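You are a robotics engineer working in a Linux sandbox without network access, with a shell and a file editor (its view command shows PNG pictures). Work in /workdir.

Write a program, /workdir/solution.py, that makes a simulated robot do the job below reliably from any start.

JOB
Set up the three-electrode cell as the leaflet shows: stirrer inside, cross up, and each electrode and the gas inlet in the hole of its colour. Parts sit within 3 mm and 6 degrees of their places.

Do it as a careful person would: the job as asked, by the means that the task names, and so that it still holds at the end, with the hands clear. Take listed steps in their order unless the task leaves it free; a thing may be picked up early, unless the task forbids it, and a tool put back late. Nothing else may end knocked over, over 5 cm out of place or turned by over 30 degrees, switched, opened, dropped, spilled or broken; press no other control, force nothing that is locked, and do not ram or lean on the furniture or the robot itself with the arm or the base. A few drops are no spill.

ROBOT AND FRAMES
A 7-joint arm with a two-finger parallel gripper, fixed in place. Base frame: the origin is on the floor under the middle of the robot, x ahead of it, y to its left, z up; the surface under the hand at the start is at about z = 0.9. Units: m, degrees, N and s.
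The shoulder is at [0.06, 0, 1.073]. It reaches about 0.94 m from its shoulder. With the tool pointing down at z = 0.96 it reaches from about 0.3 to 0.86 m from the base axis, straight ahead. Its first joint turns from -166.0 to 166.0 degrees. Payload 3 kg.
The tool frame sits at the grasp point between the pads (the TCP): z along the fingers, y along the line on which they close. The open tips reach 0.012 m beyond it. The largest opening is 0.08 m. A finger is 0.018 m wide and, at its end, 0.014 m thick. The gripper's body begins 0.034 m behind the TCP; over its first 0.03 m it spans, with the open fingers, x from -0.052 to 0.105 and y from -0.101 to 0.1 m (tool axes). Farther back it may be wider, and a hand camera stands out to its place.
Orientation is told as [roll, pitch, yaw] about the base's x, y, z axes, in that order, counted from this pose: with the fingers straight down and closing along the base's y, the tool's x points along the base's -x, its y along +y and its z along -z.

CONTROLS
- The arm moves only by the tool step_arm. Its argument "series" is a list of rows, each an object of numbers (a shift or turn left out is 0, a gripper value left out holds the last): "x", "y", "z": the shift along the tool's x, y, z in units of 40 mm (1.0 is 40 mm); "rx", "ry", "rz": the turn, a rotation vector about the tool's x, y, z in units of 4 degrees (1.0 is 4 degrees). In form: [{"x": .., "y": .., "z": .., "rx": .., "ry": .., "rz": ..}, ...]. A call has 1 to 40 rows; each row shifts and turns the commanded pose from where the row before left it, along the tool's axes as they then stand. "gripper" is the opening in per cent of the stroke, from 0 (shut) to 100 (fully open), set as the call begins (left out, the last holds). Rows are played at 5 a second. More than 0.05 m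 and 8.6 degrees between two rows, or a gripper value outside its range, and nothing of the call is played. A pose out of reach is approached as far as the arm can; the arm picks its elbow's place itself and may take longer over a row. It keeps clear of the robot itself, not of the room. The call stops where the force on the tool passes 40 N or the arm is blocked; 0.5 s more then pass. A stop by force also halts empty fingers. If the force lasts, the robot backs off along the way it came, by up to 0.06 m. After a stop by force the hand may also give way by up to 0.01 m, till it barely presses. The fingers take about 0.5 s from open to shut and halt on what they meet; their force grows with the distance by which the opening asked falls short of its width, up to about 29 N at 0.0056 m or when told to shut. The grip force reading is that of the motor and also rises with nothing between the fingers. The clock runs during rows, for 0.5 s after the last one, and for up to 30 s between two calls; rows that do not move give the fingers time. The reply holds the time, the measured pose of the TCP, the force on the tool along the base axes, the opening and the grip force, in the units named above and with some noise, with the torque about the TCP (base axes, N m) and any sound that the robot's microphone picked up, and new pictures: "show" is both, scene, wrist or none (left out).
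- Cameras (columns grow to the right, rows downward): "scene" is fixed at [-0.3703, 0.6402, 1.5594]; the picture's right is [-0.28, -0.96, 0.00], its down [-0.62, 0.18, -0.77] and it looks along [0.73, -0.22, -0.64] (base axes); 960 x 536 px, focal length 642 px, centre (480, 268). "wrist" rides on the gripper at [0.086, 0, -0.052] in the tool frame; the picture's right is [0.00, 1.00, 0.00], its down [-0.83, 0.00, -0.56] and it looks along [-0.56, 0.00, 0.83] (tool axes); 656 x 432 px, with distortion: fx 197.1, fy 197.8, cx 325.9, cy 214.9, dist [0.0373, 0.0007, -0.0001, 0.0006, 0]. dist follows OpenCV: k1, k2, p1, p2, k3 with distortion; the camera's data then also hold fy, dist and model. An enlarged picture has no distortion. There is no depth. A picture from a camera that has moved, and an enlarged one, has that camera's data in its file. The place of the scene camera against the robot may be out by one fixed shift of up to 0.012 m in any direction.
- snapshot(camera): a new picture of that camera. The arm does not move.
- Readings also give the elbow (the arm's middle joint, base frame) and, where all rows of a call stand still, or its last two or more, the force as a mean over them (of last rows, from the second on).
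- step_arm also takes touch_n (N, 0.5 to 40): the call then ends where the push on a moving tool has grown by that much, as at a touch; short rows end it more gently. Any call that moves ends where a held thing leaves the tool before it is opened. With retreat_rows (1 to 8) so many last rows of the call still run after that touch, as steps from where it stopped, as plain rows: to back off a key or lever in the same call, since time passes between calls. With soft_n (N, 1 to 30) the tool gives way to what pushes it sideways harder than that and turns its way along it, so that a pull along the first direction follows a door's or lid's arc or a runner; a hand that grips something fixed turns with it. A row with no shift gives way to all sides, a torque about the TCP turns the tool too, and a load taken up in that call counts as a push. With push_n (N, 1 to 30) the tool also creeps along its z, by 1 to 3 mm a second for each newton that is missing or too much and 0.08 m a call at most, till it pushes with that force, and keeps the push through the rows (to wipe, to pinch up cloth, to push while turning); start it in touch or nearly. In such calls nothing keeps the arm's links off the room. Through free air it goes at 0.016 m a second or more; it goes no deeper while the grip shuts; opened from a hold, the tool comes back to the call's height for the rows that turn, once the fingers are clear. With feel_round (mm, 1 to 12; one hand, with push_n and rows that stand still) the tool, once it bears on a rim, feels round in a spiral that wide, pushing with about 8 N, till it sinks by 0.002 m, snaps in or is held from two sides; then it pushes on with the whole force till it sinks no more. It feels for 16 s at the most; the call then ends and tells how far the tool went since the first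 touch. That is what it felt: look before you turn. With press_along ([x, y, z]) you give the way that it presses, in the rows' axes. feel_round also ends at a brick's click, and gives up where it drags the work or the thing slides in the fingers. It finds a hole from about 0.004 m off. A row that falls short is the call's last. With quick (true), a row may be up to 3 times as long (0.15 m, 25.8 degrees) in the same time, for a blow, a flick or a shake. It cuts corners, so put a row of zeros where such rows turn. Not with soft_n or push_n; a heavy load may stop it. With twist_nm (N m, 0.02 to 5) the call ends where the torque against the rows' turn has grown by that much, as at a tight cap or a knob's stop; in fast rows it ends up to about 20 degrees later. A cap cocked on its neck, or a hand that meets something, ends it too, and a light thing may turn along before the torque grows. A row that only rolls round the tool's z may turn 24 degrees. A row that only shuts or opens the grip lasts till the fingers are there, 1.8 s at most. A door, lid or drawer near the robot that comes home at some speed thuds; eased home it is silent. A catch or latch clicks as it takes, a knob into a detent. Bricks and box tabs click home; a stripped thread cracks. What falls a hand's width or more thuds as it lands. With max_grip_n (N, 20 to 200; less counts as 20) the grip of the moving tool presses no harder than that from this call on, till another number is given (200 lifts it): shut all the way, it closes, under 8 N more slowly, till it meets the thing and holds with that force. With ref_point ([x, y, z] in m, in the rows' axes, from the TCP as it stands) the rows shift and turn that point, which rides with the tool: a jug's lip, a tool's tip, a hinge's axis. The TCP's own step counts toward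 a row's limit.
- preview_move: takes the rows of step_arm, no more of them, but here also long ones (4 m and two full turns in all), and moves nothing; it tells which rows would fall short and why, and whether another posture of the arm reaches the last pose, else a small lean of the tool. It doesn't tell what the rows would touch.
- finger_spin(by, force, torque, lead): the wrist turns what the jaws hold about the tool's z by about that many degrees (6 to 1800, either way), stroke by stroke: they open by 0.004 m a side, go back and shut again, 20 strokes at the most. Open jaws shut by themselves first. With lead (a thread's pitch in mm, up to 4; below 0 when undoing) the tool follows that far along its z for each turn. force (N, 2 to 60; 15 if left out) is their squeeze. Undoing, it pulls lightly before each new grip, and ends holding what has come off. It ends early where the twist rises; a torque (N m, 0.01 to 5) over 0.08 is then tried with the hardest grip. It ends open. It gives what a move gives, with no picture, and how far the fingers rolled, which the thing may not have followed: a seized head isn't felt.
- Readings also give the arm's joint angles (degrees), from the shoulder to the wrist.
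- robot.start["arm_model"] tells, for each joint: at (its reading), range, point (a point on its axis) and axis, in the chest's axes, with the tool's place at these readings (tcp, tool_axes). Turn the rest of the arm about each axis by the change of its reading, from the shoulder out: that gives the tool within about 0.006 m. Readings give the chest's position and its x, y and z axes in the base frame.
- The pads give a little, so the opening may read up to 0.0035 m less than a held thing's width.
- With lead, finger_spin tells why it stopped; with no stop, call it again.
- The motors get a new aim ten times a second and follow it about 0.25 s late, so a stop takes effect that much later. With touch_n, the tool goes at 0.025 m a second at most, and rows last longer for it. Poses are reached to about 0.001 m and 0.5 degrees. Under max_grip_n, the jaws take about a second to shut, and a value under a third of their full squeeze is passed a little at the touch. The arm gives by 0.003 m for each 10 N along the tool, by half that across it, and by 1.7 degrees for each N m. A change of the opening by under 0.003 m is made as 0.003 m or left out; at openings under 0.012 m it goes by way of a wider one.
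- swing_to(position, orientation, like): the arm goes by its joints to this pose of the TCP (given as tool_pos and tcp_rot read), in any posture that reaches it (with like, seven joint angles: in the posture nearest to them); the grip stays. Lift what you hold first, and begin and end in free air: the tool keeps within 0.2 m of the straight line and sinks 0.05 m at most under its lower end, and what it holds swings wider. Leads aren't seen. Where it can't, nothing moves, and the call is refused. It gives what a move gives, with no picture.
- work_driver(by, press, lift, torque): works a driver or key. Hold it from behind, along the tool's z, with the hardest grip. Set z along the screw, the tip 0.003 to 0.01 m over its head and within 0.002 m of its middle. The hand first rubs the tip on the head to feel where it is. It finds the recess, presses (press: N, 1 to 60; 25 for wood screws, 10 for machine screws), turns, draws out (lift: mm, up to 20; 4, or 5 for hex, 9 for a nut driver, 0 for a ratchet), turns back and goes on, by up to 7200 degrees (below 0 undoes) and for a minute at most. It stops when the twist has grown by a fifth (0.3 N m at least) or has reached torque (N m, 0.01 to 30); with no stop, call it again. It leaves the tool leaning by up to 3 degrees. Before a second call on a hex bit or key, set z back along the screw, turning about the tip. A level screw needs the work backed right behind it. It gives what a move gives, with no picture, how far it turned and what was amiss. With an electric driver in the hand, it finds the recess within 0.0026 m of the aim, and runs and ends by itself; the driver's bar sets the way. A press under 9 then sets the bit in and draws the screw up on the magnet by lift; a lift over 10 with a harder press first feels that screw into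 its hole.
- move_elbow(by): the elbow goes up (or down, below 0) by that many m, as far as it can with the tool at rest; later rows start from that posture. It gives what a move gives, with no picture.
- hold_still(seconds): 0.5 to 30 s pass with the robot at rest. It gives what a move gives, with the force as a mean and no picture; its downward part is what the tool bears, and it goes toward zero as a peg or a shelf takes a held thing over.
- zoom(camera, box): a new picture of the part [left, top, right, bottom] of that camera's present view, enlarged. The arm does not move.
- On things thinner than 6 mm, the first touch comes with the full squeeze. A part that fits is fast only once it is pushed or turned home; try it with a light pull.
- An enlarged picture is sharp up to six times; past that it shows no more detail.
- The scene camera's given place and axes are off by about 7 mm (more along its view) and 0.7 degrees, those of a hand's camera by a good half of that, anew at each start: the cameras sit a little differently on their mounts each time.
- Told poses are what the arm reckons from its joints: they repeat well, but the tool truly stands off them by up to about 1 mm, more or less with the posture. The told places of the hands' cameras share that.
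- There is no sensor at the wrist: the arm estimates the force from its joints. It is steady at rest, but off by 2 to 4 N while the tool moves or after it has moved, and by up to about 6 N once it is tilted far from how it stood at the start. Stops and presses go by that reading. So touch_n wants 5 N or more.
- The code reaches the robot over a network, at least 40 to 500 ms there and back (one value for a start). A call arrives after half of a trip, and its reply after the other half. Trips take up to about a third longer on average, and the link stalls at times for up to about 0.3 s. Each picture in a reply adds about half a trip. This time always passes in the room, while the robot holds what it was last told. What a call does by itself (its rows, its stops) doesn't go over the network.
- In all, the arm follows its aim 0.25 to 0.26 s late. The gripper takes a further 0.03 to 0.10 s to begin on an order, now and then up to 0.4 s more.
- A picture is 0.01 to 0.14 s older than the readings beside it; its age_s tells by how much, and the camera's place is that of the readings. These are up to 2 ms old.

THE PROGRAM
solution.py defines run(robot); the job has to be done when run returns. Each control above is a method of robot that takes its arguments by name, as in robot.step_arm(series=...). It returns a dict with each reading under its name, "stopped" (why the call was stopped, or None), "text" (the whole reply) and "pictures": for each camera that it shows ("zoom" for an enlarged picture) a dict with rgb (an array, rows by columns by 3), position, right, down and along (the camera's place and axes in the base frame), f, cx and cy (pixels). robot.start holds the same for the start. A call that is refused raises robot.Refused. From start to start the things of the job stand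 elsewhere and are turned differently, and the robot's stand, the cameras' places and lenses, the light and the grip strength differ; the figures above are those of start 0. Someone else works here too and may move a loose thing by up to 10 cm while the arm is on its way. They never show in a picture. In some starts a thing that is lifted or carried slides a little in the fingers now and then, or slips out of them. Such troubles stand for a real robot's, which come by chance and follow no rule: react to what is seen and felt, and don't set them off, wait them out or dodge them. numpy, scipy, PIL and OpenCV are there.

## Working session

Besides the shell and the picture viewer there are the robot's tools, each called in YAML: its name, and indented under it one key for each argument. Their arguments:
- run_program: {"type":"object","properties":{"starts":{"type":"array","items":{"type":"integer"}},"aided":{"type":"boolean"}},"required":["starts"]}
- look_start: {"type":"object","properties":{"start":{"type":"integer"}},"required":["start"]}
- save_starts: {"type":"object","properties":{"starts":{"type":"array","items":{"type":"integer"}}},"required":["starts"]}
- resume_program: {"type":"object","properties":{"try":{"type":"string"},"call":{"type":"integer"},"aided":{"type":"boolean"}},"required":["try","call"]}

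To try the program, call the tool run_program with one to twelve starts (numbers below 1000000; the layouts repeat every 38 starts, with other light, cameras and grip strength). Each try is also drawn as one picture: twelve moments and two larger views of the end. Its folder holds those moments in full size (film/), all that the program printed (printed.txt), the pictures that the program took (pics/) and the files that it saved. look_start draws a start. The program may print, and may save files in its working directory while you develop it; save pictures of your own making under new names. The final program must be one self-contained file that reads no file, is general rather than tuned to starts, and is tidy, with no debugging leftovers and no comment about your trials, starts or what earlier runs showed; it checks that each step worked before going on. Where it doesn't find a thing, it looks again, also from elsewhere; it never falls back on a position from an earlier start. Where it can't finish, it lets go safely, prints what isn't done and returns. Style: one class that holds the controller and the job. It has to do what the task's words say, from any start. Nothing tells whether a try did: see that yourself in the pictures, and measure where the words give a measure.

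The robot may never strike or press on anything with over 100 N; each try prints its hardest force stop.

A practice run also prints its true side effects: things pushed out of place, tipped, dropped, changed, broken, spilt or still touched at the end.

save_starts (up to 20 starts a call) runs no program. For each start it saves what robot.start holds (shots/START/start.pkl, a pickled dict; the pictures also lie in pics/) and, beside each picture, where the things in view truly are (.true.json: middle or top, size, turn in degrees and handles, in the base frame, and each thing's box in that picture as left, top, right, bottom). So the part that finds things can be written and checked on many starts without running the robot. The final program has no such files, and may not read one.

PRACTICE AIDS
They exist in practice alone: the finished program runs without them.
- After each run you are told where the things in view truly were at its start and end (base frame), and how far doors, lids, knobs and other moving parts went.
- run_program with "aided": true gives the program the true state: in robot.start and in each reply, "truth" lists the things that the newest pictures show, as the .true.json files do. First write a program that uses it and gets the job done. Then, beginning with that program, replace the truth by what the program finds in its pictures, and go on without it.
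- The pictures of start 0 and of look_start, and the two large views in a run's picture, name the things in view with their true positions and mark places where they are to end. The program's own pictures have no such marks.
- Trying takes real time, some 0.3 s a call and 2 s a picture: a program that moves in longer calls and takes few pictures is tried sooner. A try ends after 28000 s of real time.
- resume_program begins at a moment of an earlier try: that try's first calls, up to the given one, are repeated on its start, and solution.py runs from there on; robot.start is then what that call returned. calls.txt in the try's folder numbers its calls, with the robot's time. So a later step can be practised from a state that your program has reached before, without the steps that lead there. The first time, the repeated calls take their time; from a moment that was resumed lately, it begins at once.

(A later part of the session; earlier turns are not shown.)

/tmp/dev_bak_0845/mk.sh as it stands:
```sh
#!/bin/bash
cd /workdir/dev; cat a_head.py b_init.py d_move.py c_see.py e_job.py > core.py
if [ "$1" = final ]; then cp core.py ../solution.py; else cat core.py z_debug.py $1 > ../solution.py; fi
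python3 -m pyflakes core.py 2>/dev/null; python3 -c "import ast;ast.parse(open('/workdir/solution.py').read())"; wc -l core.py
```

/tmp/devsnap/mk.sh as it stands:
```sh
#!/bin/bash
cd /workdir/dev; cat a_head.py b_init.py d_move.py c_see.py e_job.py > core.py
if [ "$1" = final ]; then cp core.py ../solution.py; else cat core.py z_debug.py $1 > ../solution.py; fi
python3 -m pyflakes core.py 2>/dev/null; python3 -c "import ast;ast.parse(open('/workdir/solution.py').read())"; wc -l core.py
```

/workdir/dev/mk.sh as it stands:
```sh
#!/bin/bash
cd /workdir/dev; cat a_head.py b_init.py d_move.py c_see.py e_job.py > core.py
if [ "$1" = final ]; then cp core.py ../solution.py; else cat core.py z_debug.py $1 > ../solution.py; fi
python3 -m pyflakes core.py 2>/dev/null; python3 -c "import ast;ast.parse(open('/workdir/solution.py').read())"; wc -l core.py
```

```bash
cd /workdir && cat dev/d_move.py; sed -n 250,430p dev/e_job.py
```

```text
    # ------------------------------------------------------------------ room and reach

    def hand_points(self, gap):
        """Points all over the fingers and the body of the hand, in the tool's frame."""
        finger = self.finger + (0, gap / 2, 0)
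        return np.concatenate([finger, finger * (1, -1, 1), self.body])

    @staticmethod
    def thing_points(name):
        """Points all over a thing, in its own frame."""
        points = []
        for wide, deep, radius, middle, low, high in SOLIDS[name]:
            points.append(skin((-wide, wide), (middle - deep, middle + deep), (low, high), 6) if wide else
                          np.concatenate([arc(radius, z, count=int(6 + radius)) for z in
                                          np.linspace(low, high, 2 + int((high - low) / 10))]))
        return np.concatenate(points)

    def distances(self, points, skip=()):
        """How far each point is from the known things."""
        least = np.full(len(points), np.inf)
        for name, pose in self.poses.items():
            if name not in skip:
                x, y, z = apply(inv(pose), points).T
                for wide, deep, radius, middle, low, high in SOLIDS[name]:
                    side = np.hypot(np.maximum(abs(x) - wide, 0), np.maximum(abs(y - middle) - deep, 0)) - radius
                    level = np.maximum(low - z, z - high)
                    least = np.minimum(least, np.hypot(np.maximum(side, 0), np.maximum(level, 0)))
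        return least

    def within_work(self, points):
        """How far each point lies inside the patch of bench on which the things were found; below 0 outside it."""
        hull = cv2.convexHull(np.float32(self.feet))
        return np.array([cv2.pointPolygonTest(hull, tuple(point[:2]), True) for point in points])

    def off_rest(self, points):
        """The least distance from the lid's rest of those points that are too low to pass over it."""
        if self.rest is None:
            return np.inf
        pose, size = self.rest
        low = apply(inv(pose), points[points[:, 2] < self.bench + LID_REST_TOP - 1.5])[:, :2]
        return norm(np.maximum(np.abs(low) - size / 2, 0), axis=1).min(initial=np.inf)

    @staticmethod
    def wrist(tool):
        """Where the arm's wrist joint stands for a pose of the tool."""
        flange = tool[:3, 3] - 207 * tool[:3, 2]
        outward = heading(bearing(flange - SHOULDER))
        outward -= tool[:3, 2] * (outward @ tool[:3, 2])
        return flange - 88 * outward / norm(outward)

    def room(self, tool, gap, near=(), load=None):
        """The least distance of the hand, the wrist and any load (points) from the known things.

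        The fingers are free to come close to the things that are named as near.
        """
        fingers, body = np.split(apply(tool, self.hand_points(gap)), [2 * len(self.finger)])
        fingers = fingers if load is None else np.concatenate([fingers, apply(tool, load)])
        wrist = self.wrist(tool)
        forearm = wrist + np.outer((0, 0.15, 0.3), SHOULDER + (0, 0, 250) - wrist)
        distances = self.distances(np.concatenate([body, forearm]))
        return min(distances[:-3].min(), distances[-3:].min() - 75, self.distances(fingers, near).min(),
                   body[:, 2].min() - self.bench - 5, wrist[2] - self.bench - 68)

    @staticmethod
    def posture(tool):
        """The tool's yaw, as the wrist counts it, and its tilt (a rotation vector) in the yawed axes."""
        axis = np.cross((0, 0, -1), tool[:3, 2])
        tilt = axis * np.degrees(np.arccos(np.clip(-tool[2, 2], -1, 1))) / max(norm(axis), 1e-9)
        azimuth = bearing(tool[:3, 3] - SHOULDER)
        yaw = bearing(-(frame(turn=-tilt) @ tool)[:3, 0])
        return azimuth + (yaw - azimuth + 134) % 360 - 134, apply(frame(yaw=-yaw), tilt)

    def roll(self, tool):
        """The yaw of the hand against the arm: at 0 the camera is on the robot's side."""
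        return self.posture(tool)[0] - bearing(tool[:3, 3] - SHOULDER)

    def in_reach(self, tool):
        return (260 < norm(self.wrist(tool) - SHOULDER) < WRIST_REACH and norm(tool[:2, 3] - SHOULDER[:2]) > 280
                and -86 < self.roll(tool) < 187)

    def between(self, start, end, pace, turn=7.0):
        """Poses from after start up to end, no more than pace and turn apart."""
        (yaw_a, tilt_a), (yaw_b, tilt_b) = self.posture(start), self.posture(end)
        way = end[:3, 3] - start[:3, 3]
        count = int(max(norm(way) / pace, (abs(yaw_b - yaw_a) + norm(tilt_b - tilt_a)) / turn)) + 1
        return [frame(start[:3, 3] + way * share, yaw_a + (yaw_b - yaw_a) * share)
                @ frame(turn=tilt_a + (tilt_b - tilt_a) * share) @ FINGERS_DOWN
                for share in np.arange(1, count + 1) / count]

    def route(self, goal):
        """Corners of the lowest way to a goal that stays in reach and keeps well clear of things.

        A load is carried low for as long as it can be, with room below it to slide in the fingers.
        """
        load, low_end = None, self.tool
        if self.held:
            points = apply(self.in_hand, self.thing_points(self.held))
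            load = np.concatenate([points, points - 12 * self.tool[2, :3]])
            level = self.between(self.tool, shifted(goal, (0, 0, min(self.tool[2, 3] - goal[2, 3], 0))), 30)
            for tool in level:
                if (not self.in_reach(tool) or self.room(tool, self.gap, load=load) <= 25
                        or norm((tool - goal)[:2, 3]) <= 80):
                    break
                low_end = tool

        def raised(tool, z, back):
            inward = -heading(bearing(tool[:3, 3] - SHOULDER))
            tool = shifted(tool, inward * back + (0, 0, max(z - tool[2, 3], 0)))
            for _ in range(25):
                if norm(self.wrist(tool) - SHOULDER) > WRIST_REACH:
                    tool = shifted(tool, inward * 10)
            return tool

        ends = [(tool[:2, 3], self.room(tool, self.gap, load=load) - 1.5) for tool in (self.tool, goal)]
        reach = max(norm(self.wrist(self.tool) - SHOULDER), WRIST_REACH) + 2
        best, best_slack = None, -12.0
        for z, back in itertools.product((0, 1010, 1050, 1090, 1130, 1180, 1250), (0, 70)):
            corners = [low_end, raised(low_end, z, back), raised(goal, z, back), goal]
            slack = np.inf
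            for start, end in zip([self.tool, *corners], corners):
                for tool in self.between(start, end, 12, 6):
                    if slack > best_slack:
                        room = self.room(tool, self.gap, load=load)
                        wanted = min(20, *(least + norm(tool[:2, 3] - place) / 4 for place, least in ends))
                        slack = min(slack, room - wanted if room > min(wanted, 1.0) else -np.inf,
                                    reach - norm(self.wrist(tool) - SHOULDER))
            if slack >= 0:
                return corners
            if slack > best_slack:
                best, best_slack = corners, slack
        if best is None:
            raise RuntimeError("no clear way for the arm")
        return best

    # ------------------------------------------------------------------ moving

    def read(self, reply):
        """Takes the tool's pose, the opening and the grip force from a reply."""
        self.tool = np.eye(4)
        self.tool[:3, :3] = Rotation.from_euler("xyz", reply["tcp_rot"], degrees=True).as_matrix()
        self.tool[:3, 3] = 1000 * np.array(reply["tool_pos"])
        self.tool = self.tool @ FINGERS_DOWN
        self.gap, self.squeeze = 1000 * reply["grip_width"], reply["finger_force"]
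        return reply

    def rows(self, path):
        """The rows that take the tool along a path of poses."""
        rows = []
        for start, end in zip([self.tool, *path], path):
            step = inv(start) @ end
            values = (*(step[:3, 3] / 40), *(turn_of(step) / 4))
            rows.append(dict(zip(("x", "y", "z", "rx", "ry", "rz"), map(float, values))))
        return rows

    def play(self, rows, **options):
        """Plays rows; returns whether the arm was stopped. Raises if a held thing has left the hand."""
        for first in range(0, len(rows), 40):
            reply = self.read(self.robot.step_arm(series=rows[first:first + 40], **options))
            if self.held and (self.gap < self.held_width - 3 or self.squeeze < 2):
                name, self.held = self.held, None
                raise RuntimeError(f"the {TITLES[name]} slipped out of the fingers")
            if reply["stopped"]:
                return True
        return False

    def glide(self, corners, pace, **options):
        """Moves in straight lines through the corners; returns whether the arm was stopped."""
        path = []
        for start, end in zip([self.tool, *corners], corners):
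            if norm(end - start) > 1e-6:
                path += self.between(start, end, pace) + [end]
        return self.play(self.rows(path or corners), **options)

    def travel(self, goal):
        """Goes to a goal by a clear way."""
        stopped = self.glide(self.route(goal), 30 if self.held else 42)
        if stopped or norm(self.tool[:3, 3] - goal[:3, 3]) > 8:
            raise RuntimeError("the arm did not get where it was sent")

    def feel(self, goal, stages, paces, lead=(0, 0, 0)):
        """Shifts the tool towards a goal, up to a touch; returns whether it touched.

        It stops at each of the stages (shifts from the goal) to work off its error, which it
        counts at the leading point of the tool frame.
        """
        for stage, pace in zip(stages, paces):
            way = apply(goal, lead) + stage - apply(self.tool, lead)
            if self.glide([shifted(self.tool, way)], pace, touch_n=TOUCH_N):
                return True
        return False

    def set_gap(self, gap):
        self.play([{"z": 0.0}] * 4, gripper=float(gap / 0.8))

    def withdraw(self, by):
        """Goes straight up, or back along the fingers where that is out of reach."""
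        up = shifted(self.tool, (0, 0, by))
        self.glide([up if self.in_reach(up) else self.tool @ frame((0, 0, -by))], 12)

                rooms = list(itertools.takewhile(lambda room: room > 1, rooms))
                if len(rooms) == len(way):
                    if in_glass:
                        finger = apply(inv(place) @ pose @ grip, (self.finger + (0, gap / 2, 0)) * (1, side, 1))
                        rooms.append(26.4 - norm(finger[:, :2], axis=1).max())
                    if min(*rooms, 15) - abs(lead) / 10 > best_room:
                        best, best_room = grip, min(*rooms, 15) - abs(lead) / 10
            if best_room > 4:
                break
        return best

    def strokes(self, name, pose):
        """Ways to move a part with a finger tip, as (spot, shift, merit).

        One that rolls is best drawn along its axis from on top, else it is pushed from beside it.
        """
        middle, (_, _, radius, _, _, high) = middle_of(name, pose), SOLIDS[name][0]
        if not is_lying(pose):
            return [(middle + (0, 0, high / 2 - 1.5), length * heading(angle), 0)
                    for length in (45, 80) for angle in range(0, 360, 30) if name in ("stirrer", "lid")]
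        tops = [middle + (0, 0, radius - 1.5)] + [apply(pose, (0, 0, -36)) + (0, 0, 1)] * (name in HOLES)
        draws = [(top, length * heading(bearing(pose[:3, 2]) + turn), 100 - abs(turn))
                 for top in tops for turn in (0, -12, 12) for length in (35, 60, 95, -35, -60, -95)]
        floor = self.floor_under(name, pose) + 3.5
        low, top = min(solid[4] for solid in SOLIDS[name]), max(solid[5] for solid in SOLIDS[name])
        spots = apply(pose, [(0, 0, top + 14), (0, 0, low - 14),
                             (0, radius + 16, high / 2), (0, -radius - 16, high / 2)])
        return draws + [(np.array([*spot[:2], floor]), length * heading(bearing(middle - spot) + turn), 0)
                        for spot in spots for turn in (0, -35, 35) for length in (55, 95)]

    def choose_stroke(self, name, pose):
        """For a part that can't be gripped where it is: a touch, its opening and a freer place; or None."""
        points, options = apply(pose, self.thing_points(name)), []
        for spot, shift, merit in self.strokes(name, pose):
            way = [points + share * shift for share in (0, 0.3, 0.6, 1)]
            first, *later = (min(self.distances(moved, (name,)).min(), self.off_rest(moved)) for moved in way)
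            outward = norm((pose[:3, 3] + shift - SHOULDER)[:2])
            if min(later) > min(first, 3) and self.distances(spot[None] + (0, 0, 8), (name,))[0] > 6:
                free = all(self.choose_grip(name, shifted(pose, share * shift)) for share in (1, 0.9, 1.1))
                merit = merit * (free or first < 12 < later[-1]) + 200 * free + min(later[-1], 100)
                options.append((merit - max(outward - 780, 520 - outward, 0), spot, shifted(pose, shift)))
        for _, spot, place in sorted(options, key=lambda option: -option[0])[:16]:
            touch = self.choose_touch(name, pose, spot, place, 80)
            if touch is not None:
                return touch, 80, place
        return None

    def choose_hold(self, name):
        """How to take hold of a part: a grip and its opening, and the place to draw it to if it is only a touch."""
        grip = self.choose_grip(name, self.poses[name])
        return (*grip[:2], None) if grip else self.choose_stroke(name, self.poses[name])

    def free_spots(self):
        """Bare spots of the bench among the things on it, with room and within easy reach; the best first."""
        spots = np.array([(*(SHOULDER + radius * heading(azimuth))[:2], self.bench)
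                          for radius in range(440, 761, 40) for azimuth in range(-160, 160, 4)])
        inside = self.within_work(spots)
        seen, dark = np.zeros((2, len(spots)), bool)
        cells = tuple(np.int32((spots[:, 1::-1] + 1000) / 4).T)
        for view in self.overview:
            rgb, shown = self.top_view(view, self.bench, (0, 0), 1000, 4.0)
            seen |= shown[cells]
            dark |= cv2.dilate(np.uint8(shown & (rgb.mean(2) < 0.68)), np.ones((21, 21), np.uint8))[cells] > 0
        merit = (np.minimum(self.distances(spots + (0, 0, 20)), 130) + np.minimum(inside, 0) / 3
                 - norm(spots - self.tool[:3, 3], axis=1) / 15 + 100 * (seen & ~dark))
        return [spots[k] for k in np.argsort(-merit) if inside[k] > -120][:16]

    def resting_places(self):
        """Places to set the held part down, from which it is a grip nearer to its own; the best first.

        The stirrer falls back onto its foot from a lean of up to 50 degrees.
        """
        name, spots = self.held, self.free_spots()
        attitudes = [np.eye(4)] * (name not in HOLES)
        if name in HOLES or lean_of(self.picked_from) > 45:
            closing = bearing(inv(self.in_hand)[:3, 1])
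            leans = (25, 40, 50, 90, 120) if name == "stirrer" else (90,)
            attitudes += [frame(turn=(0, lean, 0)) @ frame(yaw=side - closing) for lean in leans for side in (90, -90)]
        for attitude, spot in itertools.product(attitudes, spots):
            attitude = shifted(attitude, (0, 0, -apply(attitude, self.thing_points(name))[:, 2].min()))
            turns = [frame(spot, yaw) @ attitude for yaw in range(0, 360, 30)]
            for _, place in self.placings(name, self.in_hand, turns)[:4]:
                choice = self.choose_grip(name, frame(spot) if 1 < lean_of(place) < 60 else place)
                if choice and (choice[2] or is_lying(place) and lean_of(choice[0]) + lean_of(place) > 214):
                    yield place

    # ------------------------------------------------------------------ the steps

    def hover_over(self, name, aside):
        """Goes to where the fingers point at a part, or aside of there; returns the choice of hold.

        A part that seems to offer no hold is only looked at from a new side, as its pose may be off.
        """
        choice = self.choose_hold(name)
        if choice is None:
            if not self.go_to_see(middle_of(name, self.poses[name]), 170, apart=60):
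                self.forget(name)
                raise RuntimeError(f"there is no room to look at the {TITLES[name]}")
            return None
        hover = self.poses[name] @ choice[0] @ frame((0, 0, -HOVER))
        inward = -heading(bearing(hover[:3, 3] - SHOULDER))
        stops = [shifted(hover @ frame((0, side, -back)), inward * pull)
                 for pull in (0, 50) for back in (20, 60) for side in (75, -75)] * aside
        self.travel(max(filter(self.in_reach, stops), default=hover,
                        key=lambda tool: min(self.room(tool, 80), 25) - 15 * self.is_hidden(name, tool)))
        return choice

    def is_hidden(self, name, tool):
        """Whether something stands in, or close to, the camera's line of sight to a part that lies."""
        sight = line((tool @ self.mount)[:3, 3], middle_of(name, self.poses[name]), 60)
        return is_lying(self.poses[name]) and self.distances(sight, (name, "glass")).min() < 5

    def measure(self, name):
        """Measures a part from two places and ends above it; returns the choice of hold."""
        views, sightings = [], []
        for aside, margin in ((True, 25), (False, 8)):
            choice = self.hover_over(name, aside)
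            if aside:
                self.set_gap(80)
            views.append(self.close_view(name, self.poses[name], margin))
            sightings.append(self.follow(name, views[-1:], margin + 10))
            if sightings[-1] is None:
                if choice and not aside and self.is_hidden(name, self.tool):
                    return choice
                self.poses[name], choice = self.measure_tumbled(name), None
                break
            self.poses[name] = sightings[-1]
        else:
            self.poses[name] = self.triangulate(name, sightings, views)
        if choice is None or choice[2] is not None or self.poses[name][:3, 2] @ sightings[0][:3, 2] < 0.99:
            choice = self.hover_over(name, False)
        if choice is None:
            raise RuntimeError(f"there is no room to grip the {TITLES[name]}")
        return choice

    def measure_tumbled(self, name):
        """The pose of a part that does not show as it should, if it is the stirrer and has tumbled there."""
        old, views = self.poses[name], []
        for slant in (30, 15, 40) if name == "stirrer" and name in self.handled else ():
            if self.go_to_see(middle_of(name, old), 160, slant, apart=70):
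                views.append(self.close_view(name, old, 25))
        pose = self.match_tumbled(views, old[:3, 3]) if len(views) > 1 else None
        if pose is None:
            self.forget(name)
            raise RuntimeError(f"the {TITLES[name]} is not where it was")
        return pose

    def forget(self, name):
        """Drops a sighting that came to nothing, so that the next search passes over that place."""
        self.phantoms = self.phantoms[-3:] + [(name, middle_of(name, self.poses.pop(name)))]

    def triangulate(self, name, sightings, views):
        """The pose of a part that agrees with its sightings in two views."""
        points = [middle_of(name, sighting) for sighting in sightings]
        rays = [(point - self.eye(view)) / norm(point - self.eye(view)) for point, view in zip(points, views)]
        lengths = np.linalg.lstsq(np.c_[rays[0], -rays[1]], points[1] - points[0], rcond=None)[0]
        pose = shifted(sightings[1], rays[1] * np.clip(lengths[1], -15, 15))
        axis = np.cross(*(np.cross(ray, sighting[:3, 2]) for ray, sighting in zip(rays, sightings)))
        if name in HOLES and is_lying(pose) and norm(axis) > 0.12:
            rise = np.degrees(np.arcsin(axis[2] / norm(axis))) * np.sign(axis @ pose[:3, 2])
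            yaw = bearing(axis * (axis @ pose[:3, 2]))
            pose = frame(middle_of(name, pose), yaw) @ frame(turn=(0, 90 - rise, 0)) @ frame((0, 0, -12))
        if name == "stirrer":
            pose = pose @ frame(yaw=90 * round(turn_of(inv(pose) @ sightings[0])[2] / 90))
            pose = self.fit(name, pose, views, (3, 3, 3, 8, 8, 5), 2)[0]
            pose = pose if is_leaning(name, pose) else tipped(name, pose, 0, 0)
        tilt = {"lid": 8, "glass": 0.5, "stirrer": 0.5}.get(name, 4 if is_lying(pose) else 1.5)
        turn = 5 * (name in ("lid", "stirrer") or is_lying(pose))
        shape = shape_of(name, pose)
        pose = self.fit(shape, pose, views, (3, 3, 3, tilt, tilt, turn), 2)[0]
        if min(self.share(view, shape, pose, self.mount, 0.6) for view in views) < 0.65 * LEAST_SHARE[name]:
            raise RuntimeError(f"two views of the {TITLES[name]} do not agree")
        if name in HOLES and 82 < lean_of(pose) < 94:
            lean = np.clip(lean_of(pose), *LYING_LEANS)
            pose = laid(name, middle_of(name, pose) - (0, 0, half_height(name, pose)), bearing(pose[:3, 2]), lean)
        return pose

    def draw(self, pose, touch, place):
        """Takes a part from its pose to a place with the tip of one finger."""
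        goal = pose @ touch
        touched = self.feel(goal, [-48 * goal[:3, 2], (0, 0, 6), (0, 0, -2)], (4, 4, 1))
```

```bash
cd /workdir && dev/mk.sh final && mkdir -p dev/old/src_f && cp dev/{a_head,b_init,d_move,c_see,e_job}.py dev/old/src_f/ && cp solution.py dev/old/final_f.py && awk 'length>120{print FILENAME": "FNR}' solution.py; python3 -m pyflakes solution.py; grep -n -i -E 'truth|pickle|open\(|imwrite|debug|trial|print\(' solution.py
```

```text
1608 core.py
1565:                print(f"Trouble: {trouble}.")
1604:        print(f"Not in place: {', '.join(left)}." if left else "The cell is set up.")
python3.13: No module named pyflakes
```

run_program:
  starts: [643,644,645,646,647,648,649,650,651,652,653,654]

```text
start 643: the program ran to its end; ended at 609 s after 351 calls; force stops 0; side effects: none; picture: runs/084_start643/film.png
truly, at the start (base frame, m): cell stand middle [0.211, 0.509, 0.957], turned -55.0 degrees; glass cell middle [0.257, 0.681, 0.93], turned 116.0 degrees; stirrer disc middle [0.097, 0.858, 0.907], turned 88.0 degrees; cell lid middle [0.05, 0.56, 0.909], turned 1.0 degrees; reference electrode middle [0.391, 0.361, 0.953], turned -7.0 degrees; working electrode middle [0.431, 0.356, 0.953], turned -7.0 degrees; gas inlet middle [0.47, 0.351, 0.954], turned -7.0 degrees; counter electrode middle [0.51, 0.346, 0.953], turned -7.0 degrees; electrode holder middle [0.451, 0.353, 0.93], turned -7.0 degrees; lid rest middle [0.136, 0.73, 0.903], turned -45.0 degrees
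truly, at the end (base frame, m): cell stand middle [0.266, 0.54, 0.957], turned -52.0 degrees; glass cell middle [0.261, 0.535, 0.96], turned -140.0 degrees; stirrer disc middle [0.261, 0.535, 0.94], turned 39.0 degrees; cell lid middle [0.272, 0.544, 0.992], turned -51.0 degrees; reference electrode middle [0.263, 0.552, 0.995], turned 113.0 degrees; working electrode middle [0.244, 0.537, 0.995], turned 116.0 degrees; gas inlet middle [0.278, 0.533, 0.996], turned 61.0 degrees; counter electrode middle [0.259, 0.518, 0.995], turned -99.0 degrees; electrode cell leaflet middle [0.529, 0.647, 1.033], turned -40.0 degrees; electrode holder middle [0.45, 0.353, 0.93], turned -7.0 degrees; lid rest middle [0.136, 0.73, 0.903], turned -45.0 degrees
Trouble: the views of the stand do not agree.
Trouble: the counter electrode slipped out of the fingers.
The cell is set up.

start 644: the program ran to its end; ended at 439 s after 285 calls; force stops 0; side effects: none; picture: runs/084_start644/film.png
truly, at the start (base frame, m): cell stand middle [0.71, 0.039, 0.957], turned -100.0 degrees; glass cell middle [0.799, 0.172, 0.93], turned 36.0 degrees; stirrer disc middle [0.831, 0.297, 0.907], turned 22.0 degrees; cell lid middle [0.676, 0.4, 0.913], turned 14.0 degrees; reference electrode middle [0.727, -0.139, 0.953], turned -108.0 degrees; working electrode middle [0.714, -0.177, 0.953], turned -108.0 degrees; gas inlet middle [0.702, -0.215, 0.954], turned -108.0 degrees; counter electrode middle [0.69, -0.254, 0.953], turned -108.0 degrees
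truly, at the end (base frame, m): cell stand middle [0.71, 0.039, 0.957], turned -100.0 degrees; glass cell middle [0.704, 0.041, 0.96], turned 151.0 degrees; stirrer disc middle [0.705, 0.041, 0.94], turned -11.0 degrees; cell lid middle [0.719, 0.038, 0.992], turned -101.0 degrees; reference electrode middle [0.718, 0.051, 0.995], turned -53.0 degrees; working electrode middle [0.695, 0.055, 0.995], turned -154.0 degrees; gas inlet middle [0.714, 0.027, 0.996], turned -128.0 degrees; counter electrode middle [0.69, 0.031, 0.995], turned -104.0 degrees; electrode holder middle [0.708, -0.197, 0.93], turned -108.0 degrees; electrode cell leaflet middle [0.975, -0.049, 1.033], turned -97.0 degrees
The cell is set up.

start 645: the program ran to its end; ended at 538 s after 291 calls; force stops 0; side effects: none; picture: runs/084_start645/film.png
truly, at the start (base frame, m): cell stand middle [0.458, 0.51, 0.957], turned 126.0 degrees; glass cell middle [0.39, 0.646, 0.93], turned -113.0 degrees; stirrer disc middle [0.338, 0.594, 0.907], turned -79.0 degrees; cell lid middle [0.301, 0.805, 0.915], turned -156.0 degrees; reference electrode middle [0.613, 0.48, 0.953], turned -78.0 degrees; working electrode middle [0.621, 0.441, 0.953], turned -78.0 degrees; gas inlet middle [0.629, 0.402, 0.954], turned -78.0 degrees; counter electrode middle [0.637, 0.363, 0.953], turned -78.0 degrees; electrode holder middle [0.625, 0.422, 0.93], turned -78.0 degrees
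truly, at the end (base frame, m): cell stand middle [0.458, 0.51, 0.957], turned 126.0 degrees; glass cell middle [0.464, 0.514, 0.96], turned -93.0 degrees; stirrer disc middle [0.464, 0.514, 0.94], turned 37.0 degrees; cell lid middle [0.452, 0.505, 0.992], turned 127.0 degrees; reference electrode middle [0.462, 0.498, 0.995], turned -22.0 degrees; working electrode middle [0.481, 0.512, 0.995], turned -136.0 degrees; gas inlet middle [0.447, 0.517, 0.996], turned -77.0 degrees; counter electrode middle [0.466, 0.531, 0.995], turned -77.0 degrees; electrode holder middle [0.626, 0.421, 0.93], turned -79.0 degrees
Trouble: the glass slipped out of the fingers.
The cell is set up.

start 646: the program ran to its end; ended at 349 s after 243 calls; force stops 0; side effects: none; picture: runs/084_start646/film.png
truly, at the start (base frame, m): cell stand middle [0.325, 0.544, 0.957], turned -52.0 degrees; glass cell middle [0.112, 0.605, 0.93], turned 64.0 degrees; stirrer disc middle [0.071, 0.702, 0.907], turned 132.0 degrees; cell lid middle [0.284, 0.706, 0.909], turned 8.0 degrees; reference electrode middle [0.423, 0.42, 0.953], turned -73.0 degrees; working electrode middle [0.434, 0.382, 0.953], turned -73.0 degrees; gas inlet middle [0.446, 0.343, 0.954], turned -73.0 degrees; counter electrode middle [0.457, 0.305, 0.953], turned -73.0 degrees; electrode holder middle [0.44, 0.363, 0.93], turned -73.0 degrees; electrode cell leaflet middle [0.549, 0.674, 1.033], turned -45.0 degrees
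truly, at the end (base frame, m): cell stand middle [0.325, 0.544, 0.957], turned -52.0 degrees; glass cell middle [0.319, 0.54, 0.96], turned 148.0 degrees; stirrer disc middle [0.319, 0.539, 0.94], turned 128.0 degrees; cell lid middle [0.331, 0.548, 0.992], turned -52.0 degrees; reference electrode middle [0.322, 0.556, 0.995], turned -6.0 degrees; working electrode middle [0.302, 0.541, 0.995], turned 40.0 degrees; gas inlet middle [0.336, 0.537, 0.996], turned -70.0 degrees; counter electrode middle [0.317, 0.522, 0.995], turned -76.0 degrees; electrode holder middle [0.439, 0.363, 0.93], turned -73.0 degrees; electrode cell leaflet middle [0.549, 0.674, 1.033], turned -45.0 degrees
The cell is set up.

start 647: the program ran to its end; ended at 478 s after 290 calls; force stops 0; side effects: none; picture: runs/084_start647/film.png
truly, at the start (base frame, m): cell stand middle [0.423, 0.515, 0.957], turned -38.0 degrees; glass cell middle [0.357, 0.637, 0.93], turned -57.0 degrees; stirrer disc middle [0.45, 0.825, 0.907], turned 22.0 degrees; cell lid middle [0.27, 0.582, 0.909], turned -116.0 degrees; reference electrode middle [0.497, 0.421, 0.953], turned -33.0 degrees; working electrode middle [0.531, 0.399, 0.953], turned -33.0 degrees; gas inlet middle [0.564, 0.377, 0.954], turned -33.0 degrees; counter electrode middle [0.598, 0.356, 0.953], turned -33.0 degrees; electrode holder middle [0.547, 0.388, 0.93], turned -33.0 degrees
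truly, at the end (base frame, m): cell stand middle [0.423, 0.515, 0.957], turned -38.0 degrees; glass cell middle [0.418, 0.51, 0.96], turned 50.0 degrees; stirrer disc middle [0.417, 0.51, 0.94], turned 52.0 degrees; cell lid middle [0.427, 0.521, 0.992], turned -39.0 degrees; reference electrode middle [0.416, 0.527, 0.995], turned 108.0 degrees; working electrode middle [0.401, 0.508, 0.995], turned -77.0 degrees; gas inlet middle [0.434, 0.512, 0.996], turned 39.0 degrees; counter electrode middle [0.42, 0.493, 0.995], turned -25.0 degrees; electrode holder middle [0.547, 0.388, 0.93], turned -33.0 degrees; electrode cell leaflet middle [0.645, 0.633, 1.033], turned -36.0 degrees
The cell is set up.

start 648: the program ran to its end; ended at 482 s after 288 calls; force stops 0; side effects: none; picture: runs/084_start648/film.png
truly, at the start (base frame, m): cell stand middle [0.368, 0.57, 0.957], turned -116.0 degrees; glass cell middle [0.225, 0.805, 0.93], turned 169.0 degrees; stirrer disc middle [0.431, 0.667, 0.907], turned 117.0 degrees; cell lid middle [0.365, 0.768, 0.915], turned 26.0 degrees; reference electrode middle [0.551, 0.549, 0.953], turned -36.0 degrees; working electrode middle [0.583, 0.526, 0.953], turned -36.0 degrees; gas inlet middle [0.616, 0.503, 0.954], turned -36.0 degrees; counter electrode middle [0.648, 0.479, 0.953], turned -36.0 degrees; electrode holder middle [0.6, 0.514, 0.93], turned -36.0 degrees
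truly, at the end (base frame, m): cell stand middle [0.368, 0.57, 0.957], turned -116.0 degrees; glass cell middle [0.362, 0.573, 0.96], turned 22.0 degrees; stirrer disc middle [0.362, 0.573, 0.94], turned 66.0 degrees; cell lid middle [0.375, 0.567, 0.992], turned -116.0 degrees; reference electrode middle [0.378, 0.579, 0.995], turned -71.0 degrees; working electrode middle [0.356, 0.59, 0.995], turned 13.0 degrees; gas inlet middle [0.367, 0.558, 0.996], turned 14.0 degrees; counter electrode middle [0.346, 0.568, 0.995], turned 74.0 degrees; electrode holder middle [0.6, 0.514, 0.93], turned -36.0 degrees
Trouble: the glass is not where it was.
The cell is set up.

start 649: the program ran to its end; ended at 444 s after 286 calls; force stops 0; side effects: none; picture: runs/084_start649/film.png
truly, at the start (base frame, m): cell stand middle [0.441, 0.483, 0.957], turned 136.0 degrees; glass cell middle [0.385, 0.692, 0.93], turned 33.0 degrees; stirrer disc middle [0.315, 0.626, 0.907], turned 122.0 degrees; cell lid middle [0.281, 0.516, 0.909], turned 165.0 degrees; reference electrode middle [0.535, 0.4, 0.953], turned -65.0 degrees; working electrode middle [0.551, 0.364, 0.953], turned -65.0 degrees; gas inlet middle [0.568, 0.328, 0.954], turned -65.0 degrees; counter electrode middle [0.585, 0.291, 0.953], turned -65.0 degrees
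truly, at the end (base frame, m): cell stand middle [0.441, 0.483, 0.957], turned 136.0 degrees; glass cell middle [0.446, 0.489, 0.96], turned 35.0 degrees; stirrer disc middle [0.446, 0.488, 0.94], turned 138.0 degrees; cell lid middle [0.436, 0.478, 0.992], turned 137.0 degrees; reference electrode middle [0.446, 0.471, 0.995], turned -178.0 degrees; working electrode middle [0.462, 0.489, 0.995], turned -114.0 degrees; gas inlet middle [0.428, 0.488, 0.996], turned -84.0 degrees; counter electrode middle [0.445, 0.506, 0.995], turned -53.0 degrees; electrode holder middle [0.56, 0.346, 0.93], turned -65.0 degrees; electrode cell leaflet middle [0.607, 0.678, 1.033], turned -45.0 degrees
Trouble: the fingers did not close on the stirrer as they should.
The cell is set up.

start 650: the program ran to its end; ended at 482 s after 268 calls; force stops 0; side effects: none; picture: runs/084_start650/film.png
truly, at the start (base frame, m): cell stand middle [0.256, 0.539, 0.957], turned 19.0 degrees; glass cell middle [0.298, 0.701, 0.93], turned 3.0 degrees; stirrer disc middle [0.21, 0.672, 0.907], turned -133.0 degrees; cell lid middle [0.043, 0.825, 0.909], turned 45.0 degrees; reference electrode middle [0.487, 0.449, 0.953], turned -25.0 degrees; working electrode middle [0.523, 0.433, 0.953], turned -25.0 degrees; gas inlet middle [0.56, 0.416, 0.954], turned -25.0 degrees; counter electrode middle [0.596, 0.399, 0.953], turned -25.0 degrees; electrode holder middle [0.542, 0.424, 0.93], turned -25.0 degrees
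truly, at the end (base frame, m): cell stand middle [0.256, 0.539, 0.957], turned 19.0 degrees; glass cell middle [0.258, 0.532, 0.96], turned 178.0 degrees; stirrer disc middle [0.258, 0.533, 0.94], turned -160.0 degrees; cell lid middle [0.254, 0.546, 0.992], turned 20.0 degrees; reference electrode middle [0.244, 0.54, 0.995], turned -5.0 degrees; working electrode middle [0.252, 0.517, 0.995], turned -10.0 degrees; gas inlet middle [0.266, 0.548, 0.996], turned 56.0 degrees; counter electrode middle [0.275, 0.525, 0.995], turned 40.0 degrees; electrode cell leaflet middle [0.501, 0.713, 1.033], turned -45.0 degrees
Trouble: the fingers did not close on the glass as they should.
The cell is set up.

start 651: the program ran to its end; ended at 391 s after 268 calls; force stops 0; side effects: none; picture: runs/084_start651/film.png
truly, at the start (base frame, m): cell stand middle [0.434, 0.49, 0.957], turned -74.0 degrees; glass cell middle [0.33, 0.586, 0.93], turned -145.0 degrees; stirrer disc middle [0.399, 0.646, 0.907], turned 121.0 degrees; cell lid middle [0.466, 0.697, 0.909], turned -116.0 degrees; reference electrode middle [0.625, 0.523, 0.953], turned -46.0 degrees; working electrode middle [0.652, 0.495, 0.953], turned -46.0 degrees; gas inlet middle [0.68, 0.466, 0.954], turned -46.0 degrees; counter electrode middle [0.708, 0.437, 0.953], turned -46.0 degrees
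truly, at the end (base frame, m): cell stand middle [0.481, 0.462, 0.957], turned -68.0 degrees; glass cell middle [0.475, 0.46, 0.96], turned -52.0 degrees; stirrer disc middle [0.475, 0.46, 0.94], turned 23.0 degrees; cell lid middle [0.489, 0.465, 0.992], turned -67.0 degrees; reference electrode middle [0.482, 0.475, 0.995], turned 92.0 degrees; working electrode middle [0.459, 0.466, 0.995], turned 62.0 degrees; gas inlet middle [0.491, 0.453, 0.996], turned -78.0 degrees; counter electrode middle [0.469, 0.444, 0.995], turned -59.0 degrees; electrode holder middle [0.667, 0.48, 0.93], turned -46.0 degrees
Trouble: the views of the stand do not agree.
The cell is set up.

start 652: the program ran to its end; ended at 395 s after 254 calls; force stops 0; side effects: none; picture: runs/084_start652/film.png
truly, at the start (base frame, m): cell stand middle [0.292, 0.529, 0.957], turned 172.0 degrees; glass cell middle [0.133, 0.733, 0.93], turned -14.0 degrees; stirrer disc middle [-0.014, 0.718, 0.907], turned 162.0 degrees; cell lid middle [0.147, 0.44, 0.909], turned 92.0 degrees; reference electrode middle [0.45, 0.483, 0.953], turned 16.0 degrees; working electrode middle [0.488, 0.494, 0.953], turned 16.0 degrees; gas inlet middle [0.527, 0.505, 0.954], turned 16.0 degrees; counter electrode middle [0.565, 0.517, 0.953], turned 16.0 degrees; electrode holder middle [0.507, 0.5, 0.93], turned 16.0 degrees
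truly, at the end (base frame, m): cell stand middle [0.291, 0.528, 0.957], turned 171.0 degrees; glass cell middle [0.292, 0.535, 0.96], turned 175.0 degrees; stirrer disc middle [0.291, 0.534, 0.94], turned 79.0 degrees; cell lid middle [0.29, 0.52, 0.992], turned 171.0 degrees; reference electrode middle [0.303, 0.52, 0.995], turned 137.0 degrees; working electrode middle [0.307, 0.545, 0.995], turned -7.0 degrees; gas inlet middle [0.279, 0.524, 0.996], turned 58.0 degrees; counter electrode middle [0.283, 0.548, 0.995], turned 42.0 degrees; electrode cell leaflet middle [0.399, 0.754, 1.033], turned 2.0 degrees; electrode holder middle [0.508, 0.499, 0.93], turned 16.0 degrees
The cell is set up.

start 653: the program ran to its end; ended at 356 s after 243 calls; force stops 0; side effects: none; picture: runs/084_start653/film.png
truly, at the start (base frame, m): cell stand middle [0.415, 0.518, 0.957], turned -103.0 degrees; glass cell middle [0.295, 0.365, 0.93], turned 133.0 degrees; stirrer disc middle [0.239, 0.516, 0.907], turned 167.0 degrees; cell lid middle [0.206, 0.769, 0.909], turned -18.0 degrees; reference electrode middle [0.581, 0.322, 0.953], turned -60.0 degrees; working electrode middle [0.601, 0.287, 0.953], turned -60.0 degrees; gas inlet middle [0.621, 0.252, 0.954], turned -60.0 degrees; counter electrode middle [0.641, 0.218, 0.953], turned -60.0 degrees; electrode holder middle [0.611, 0.27, 0.93], turned -60.0 degrees; electrode cell leaflet middle [0.607, 0.607, 1.033], turned -45.0 degrees; lid rest middle [0.278, 0.66, 0.903], turned -45.0 degrees
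truly, at the end (base frame, m): cell stand middle [0.415, 0.518, 0.957], turned -103.0 degrees; glass cell middle [0.408, 0.52, 0.96], turned -161.0 degrees; stirrer disc middle [0.409, 0.52, 0.94], turned 76.0 degrees; cell lid middle [0.422, 0.517, 0.992], turned -103.0 degrees; reference electrode middle [0.423, 0.529, 0.995], turned -53.0 degrees; working electrode middle [0.399, 0.535, 0.995], turned 21.0 degrees; gas inlet middle [0.417, 0.506, 0.996], turned -103.0 degrees; counter electrode middle [0.393, 0.511, 0.995], turned 81.0 degrees; electrode cell leaflet middle [0.607, 0.607, 1.033], turned -45.0 degrees; lid rest middle [0.278, 0.66, 0.903], turned -45.0 degrees
The cell is set up.

start 654: the program ran to its end; ended at 596 s after 343 calls; force stops 0; side effects: none; picture: runs/084_start654/film.png
truly, at the start (base frame, m): cell stand middle [0.218, 0.52, 0.957], turned 38.0 degrees; glass cell middle [0.356, 0.587, 0.93], turned -45.0 degrees; stirrer disc middle [0.111, 0.561, 0.907], turned 101.0 degrees; cell lid middle [-0.02, 0.607, 0.909], turned -116.0 degrees; reference electrode middle [0.325, 0.384, 0.953], turned -5.0 degrees; working electrode middle [0.365, 0.38, 0.953], turned -5.0 degrees; gas inlet middle [0.404, 0.376, 0.954], turned -5.0 degrees; counter electrode middle [0.444, 0.372, 0.953], turned -5.0 degrees; electrode holder middle [0.385, 0.378, 0.93], turned -5.0 degrees
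truly, at the end (base frame, m): cell stand middle [0.218, 0.52, 0.957], turned 38.0 degrees; glass cell middle [0.223, 0.515, 0.96], turned -26.0 degrees; stirrer disc middle [0.222, 0.515, 0.94], turned 38.0 degrees; cell lid middle [0.214, 0.526, 0.992], turned 39.0 degrees; reference electrode middle [0.206, 0.517, 0.995], turned 14.0 degrees; working electrode middle [0.221, 0.498, 0.995], turned 19.0 degrees; gas inlet middle [0.224, 0.532, 0.996], turned 73.0 degrees; counter electrode middle [0.24, 0.513, 0.995], turned -10.0 degrees; electrode holder middle [0.384, 0.378, 0.93], turned -6.0 degrees; lid rest middle [0.136, 0.73, 0.903], turned -45.0 degrees; electrode cell leaflet middle [0.548, 0.636, 1.033], turned -42.0 degrees
Trouble: the arm did not get where it was sent.
Trouble: the counter electrode slipped out of the fingers.
The cell is set up.
```

```bash
cd /workdir && cat dev/chk.py && python3 dev/chk.py <<'EOF'
643 266 540 -52 261 535 261 535 39 272 544 -51 263 552 244 537 278 533 259 518
644 710 39 -100 704 41 705 41 -11 719 38 -101 718 51 695 55 714 27 690 31
645 458 510 126 464 514 464 514 37 452 505 127 462 498 481 512 447 517 466 531
646 325 544 -52 319 540 319 539 128 331 548 -52 322 556 302 541 336 537 317 522
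647 423 515 -38 418 510 417 510 52 427 521 -39 416 527 401 508 434 512 420 493
648 368 570 -116 362 573 362 573 66 375 567 -116 378 579 356 590 367 558 346 568
649 441 483 136 446 489 446 488 138 436 478 137 446 471 462 489 428 488 445 506
650 256 539 19 258 532 258 533 -160 254 546 20 244 540 252 517 266 548 275 525
651 481 462 -68 475 460 475 460 23 489 465 -67 482 475 459 466 491 453 469 444
652 291 528 171 292 535 291 534 79 290 520 171 303 520 307 545 279 524 283 548
653 415 518 -103 408 520 409 520 76 422 517 -103 423 529 399 535 417 506 393 511
654 218 520 38 223 515 222 515 38 214 526 39 206 517 221 498 224 532 240 513
EOF
cat dev/cross.py; python3 dev/cross.py 084
```

```text
import sys,numpy as np
# rows: start; stand x y yaw; glass x y; stirrer x y yaw; lid x y yaw; blue, green, yellow, red x y   (mm)
for l in sys.stdin.read().strip().split('\n'):
    v=[float(x) for x in l.split()]; s=v[0]; yaw=v[3]; R=np.exp(1j*np.radians(yaw)); o=complex(v[1],v[2])-7j*R
    e=lambda x,y,off:abs(complex(x,y)-o-off*R)
    E=[e(v[4],v[5],0),e(v[6],v[7],0),e(v[9],v[10],14.5j)]+[e(v[12+2*k],v[13+2*k],h) for k,h in enumerate((-12+12j,-12-12j,12+12j,12-12j))]
    print(int(s),np.round(E,1),'max',round(max(E),1),'stirrer yaw',(v[8]-yaw+45)%90-45,'lid yaw',(v[11]-yaw+180)%360-180)
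643 [0.9 0.9 0.6 0.7 0.8 0.9 1. ] max 1.0 stirrer yaw 1.0 lid yaw 1.0
644 [1.2 2.  1.6 1.4 1.9 1.3 0.9] max 2.0 stirrer yaw -1.0 lid yaw -1.0
645 [0.4 0.4 0.6 1.2 0.8 0.3 0.3] max 1.2 stirrer yaw 1.0 lid yaw 1.0
646 [0.6 0.8 0.6 0.7 1.  0.7 0.9] max 1.0 stirrer yaw 0.0 lid yaw 0.0
647 [0.9 1.8 0.6 0.9 1.  1.6 0.8] max 1.8 stirrer yaw 0.0 lid yaw -1.0
648 [0.3 0.3 0.4 0.5 0.9 1.  0.6] max 1.0 stirrer yaw 2.0 lid yaw 0.0
649 [1.  0.1 0.4 0.2 1.1 0.9 1.1] max 1.1 stirrer yaw 2.0 lid yaw 1.0
650 [0.5 0.7 0.5 1.  1.2 0.5 1.5] max 1.5 stirrer yaw 1.0 lid yaw 1.0
651 [0.8 0.8 1.1 0.9 0.1 0.9 1.1] max 1.1 stirrer yaw 1.0 lid yaw 1.0
652 [0.1 1.4 0.6 1.5 1.2 1.1 1.1] max 1.5 stirrer yaw -2.0 lid yaw 0.0
653 [0.5 0.9 0.8 0.6 1.1 0.8 0.9] max 1.1 stirrer yaw -1.0 lid yaw 0.0
654 [0.9 0.6 0.6 0.7 0.8 0.8 1. ] max 1.0 stirrer yaw 0.0 lid yaw 1.0
import sys,glob,json,cv2,numpy as np
ims=[]
def aim(f,j,z):
    h,w=cv2.imread(f[:-4]+'png').shape[:2]
    r=np.array(j['along'])+np.array(j['right'])*(w/2-j['cx'])/j['f']+np.array(j['down'])*(h/2-j['cy'])/j['f']; r/=np.linalg.norm(r); p=np.array(j['position'])
    return (p+r*(z-p[2])/r[2])[:2],np.degrees(np.arccos(-r[2]))
for d in sorted(glob.glob(f'/workdir/runs/{sys.argv[1]}_*')):
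    J=[(f,json.load(open(f))) for f in sorted(glob.glob(d+'/pics/*_zoom.json'))]
    o=np.mean([aim(f,j,1.014)[0] for f,j in J[-4:]],0)
    c=[f for f,j in J if j['position'][2]<1.2 and np.linalg.norm(aim(f,j,0.945)[0]-o)<0.025 and aim(f,j,0.945)[1]<20]
    pair=[]
    for f in (c[-1] if c else None,J[-1][0]):
        im=cv2.imread(f[:-4]+'png') if f else np.zeros((432,656,3),np.uint8); h,w=im.shape[:2]
        pair.append(cv2.resize(im[:,(w-h)//2:(w+h)//2],(200,200),interpolation=cv2.INTER_AREA))
    im=np.hstack(pair); cv2.putText(im,d.split('start')[-1],(4,22),0,0.8,(0,0,255),2); ims.append(im)
while len(ims)%3: ims.append(ims[0]*0)
cv2.imwrite('/tmp/m.png',np.vstack([np.hstack(ims[i:i+3]) for i in range(0,len(ims),3)]))
```

View /tmp/m.png

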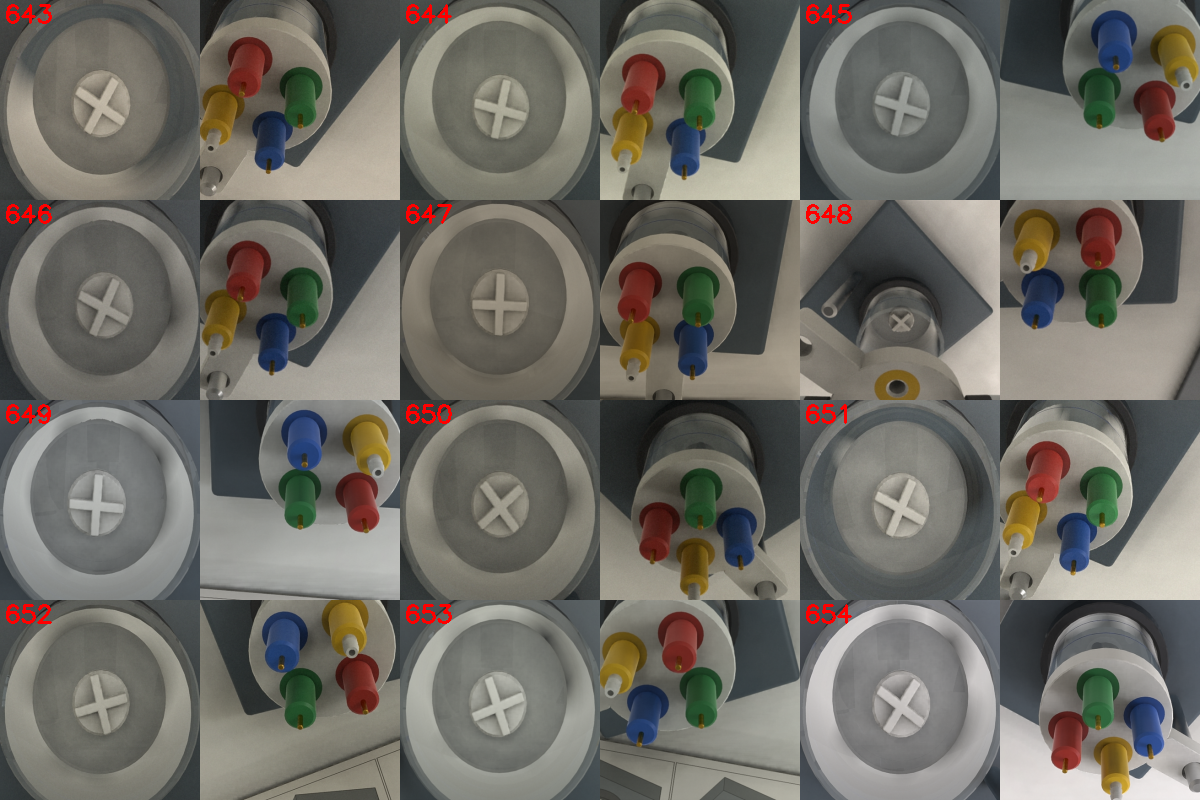

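```bash
cd /workdir && for s in 643 645 648 649 650 651 654; do echo == $s; cat runs/084_start$s/printed.txt; done; sed -n 1,60p runs/084_start654/calls.txt | cut -c1-200; grep -c . runs/084_start654/calls.txt; grep -i -E 'stop|block' runs/084_start654/calls.txt | cut -c1-220 | head -20
```

```text
== 643
Trouble: the views of the stand do not agree.
Trouble: the counter electrode slipped out of the fingers.
The cell is set up.
== 645
Trouble: the glass slipped out of the fingers.
The cell is set up.
== 648
Trouble: the glass is not where it was.
The cell is set up.
== 649
Trouble: the fingers did not close on the stirrer as they should.
The cell is set up.
== 650
Trouble: the fingers did not close on the glass as they should.
The cell is set up.
== 651
Trouble: the views of the stand do not agree.
The cell is set up.
== 654
Trouble: the arm did not get where it was sent.
Trouble: the counter electrode slipped out of the fingers.
The cell is set up.
1 1.2 s step_arm
2 2.4 s step_arm
3 5.7 s step_arm
4 5.8 s zoom
5 10.1 s step_arm
6 10.2 s zoom
7 13.4 s step_arm
8 13.5 s zoom
9 15.4 s step_arm
10 15.6 s zoom
11 17.1 s step_arm
12 17.2 s zoom
13 21.4 s step_arm
14 21.5 s zoom
15 25.4 s step_arm
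16 25.6 s zoom
17 29.5 s step_arm
18 31.5 s step_arm
19 37.8 s step_arm
20 37.9 s zoom
21 38.1 s zoom
22 38.3 s zoom
23 38.5 s zoom
24 47.8 s step_arm
25 49.3 s step_arm
26 49.4 s zoom
27 51.1 s step_arm
28 51.2 s zoom
29 52.8 s step_arm
30 54.1 s step_arm
31 56.1 s step_arm
32 57.7 s step_arm
33 59.1 s step_arm
34 60.8 s step_arm
35 61.0 s zoom
36 62.6 s step_arm
37 65.6 s step_arm
38 65.7 s zoom
39 65.9 s zoom
40 68.4 s step_arm
41 69.8 s step_arm
42 71.1 s step_arm
43 73.3 s step_arm
44 75.0 s step_arm
45 77.5 s step_arm
46 79.3 s step_arm
47 80.7 s step_arm
48 80.9 s zoom
49 82.8 s step_arm
50 83.0 s zoom
51 83.2 s zoom
52 83.4 s zoom
53 83.6 s zoom
54 86.9 s step_arm
55 88.5 s step_arm
56 88.6 s zoom
57 91.0 s step_arm
58 91.1 s zoom
59 93.7 s step_arm
60 95.0 s step_arm
343
```

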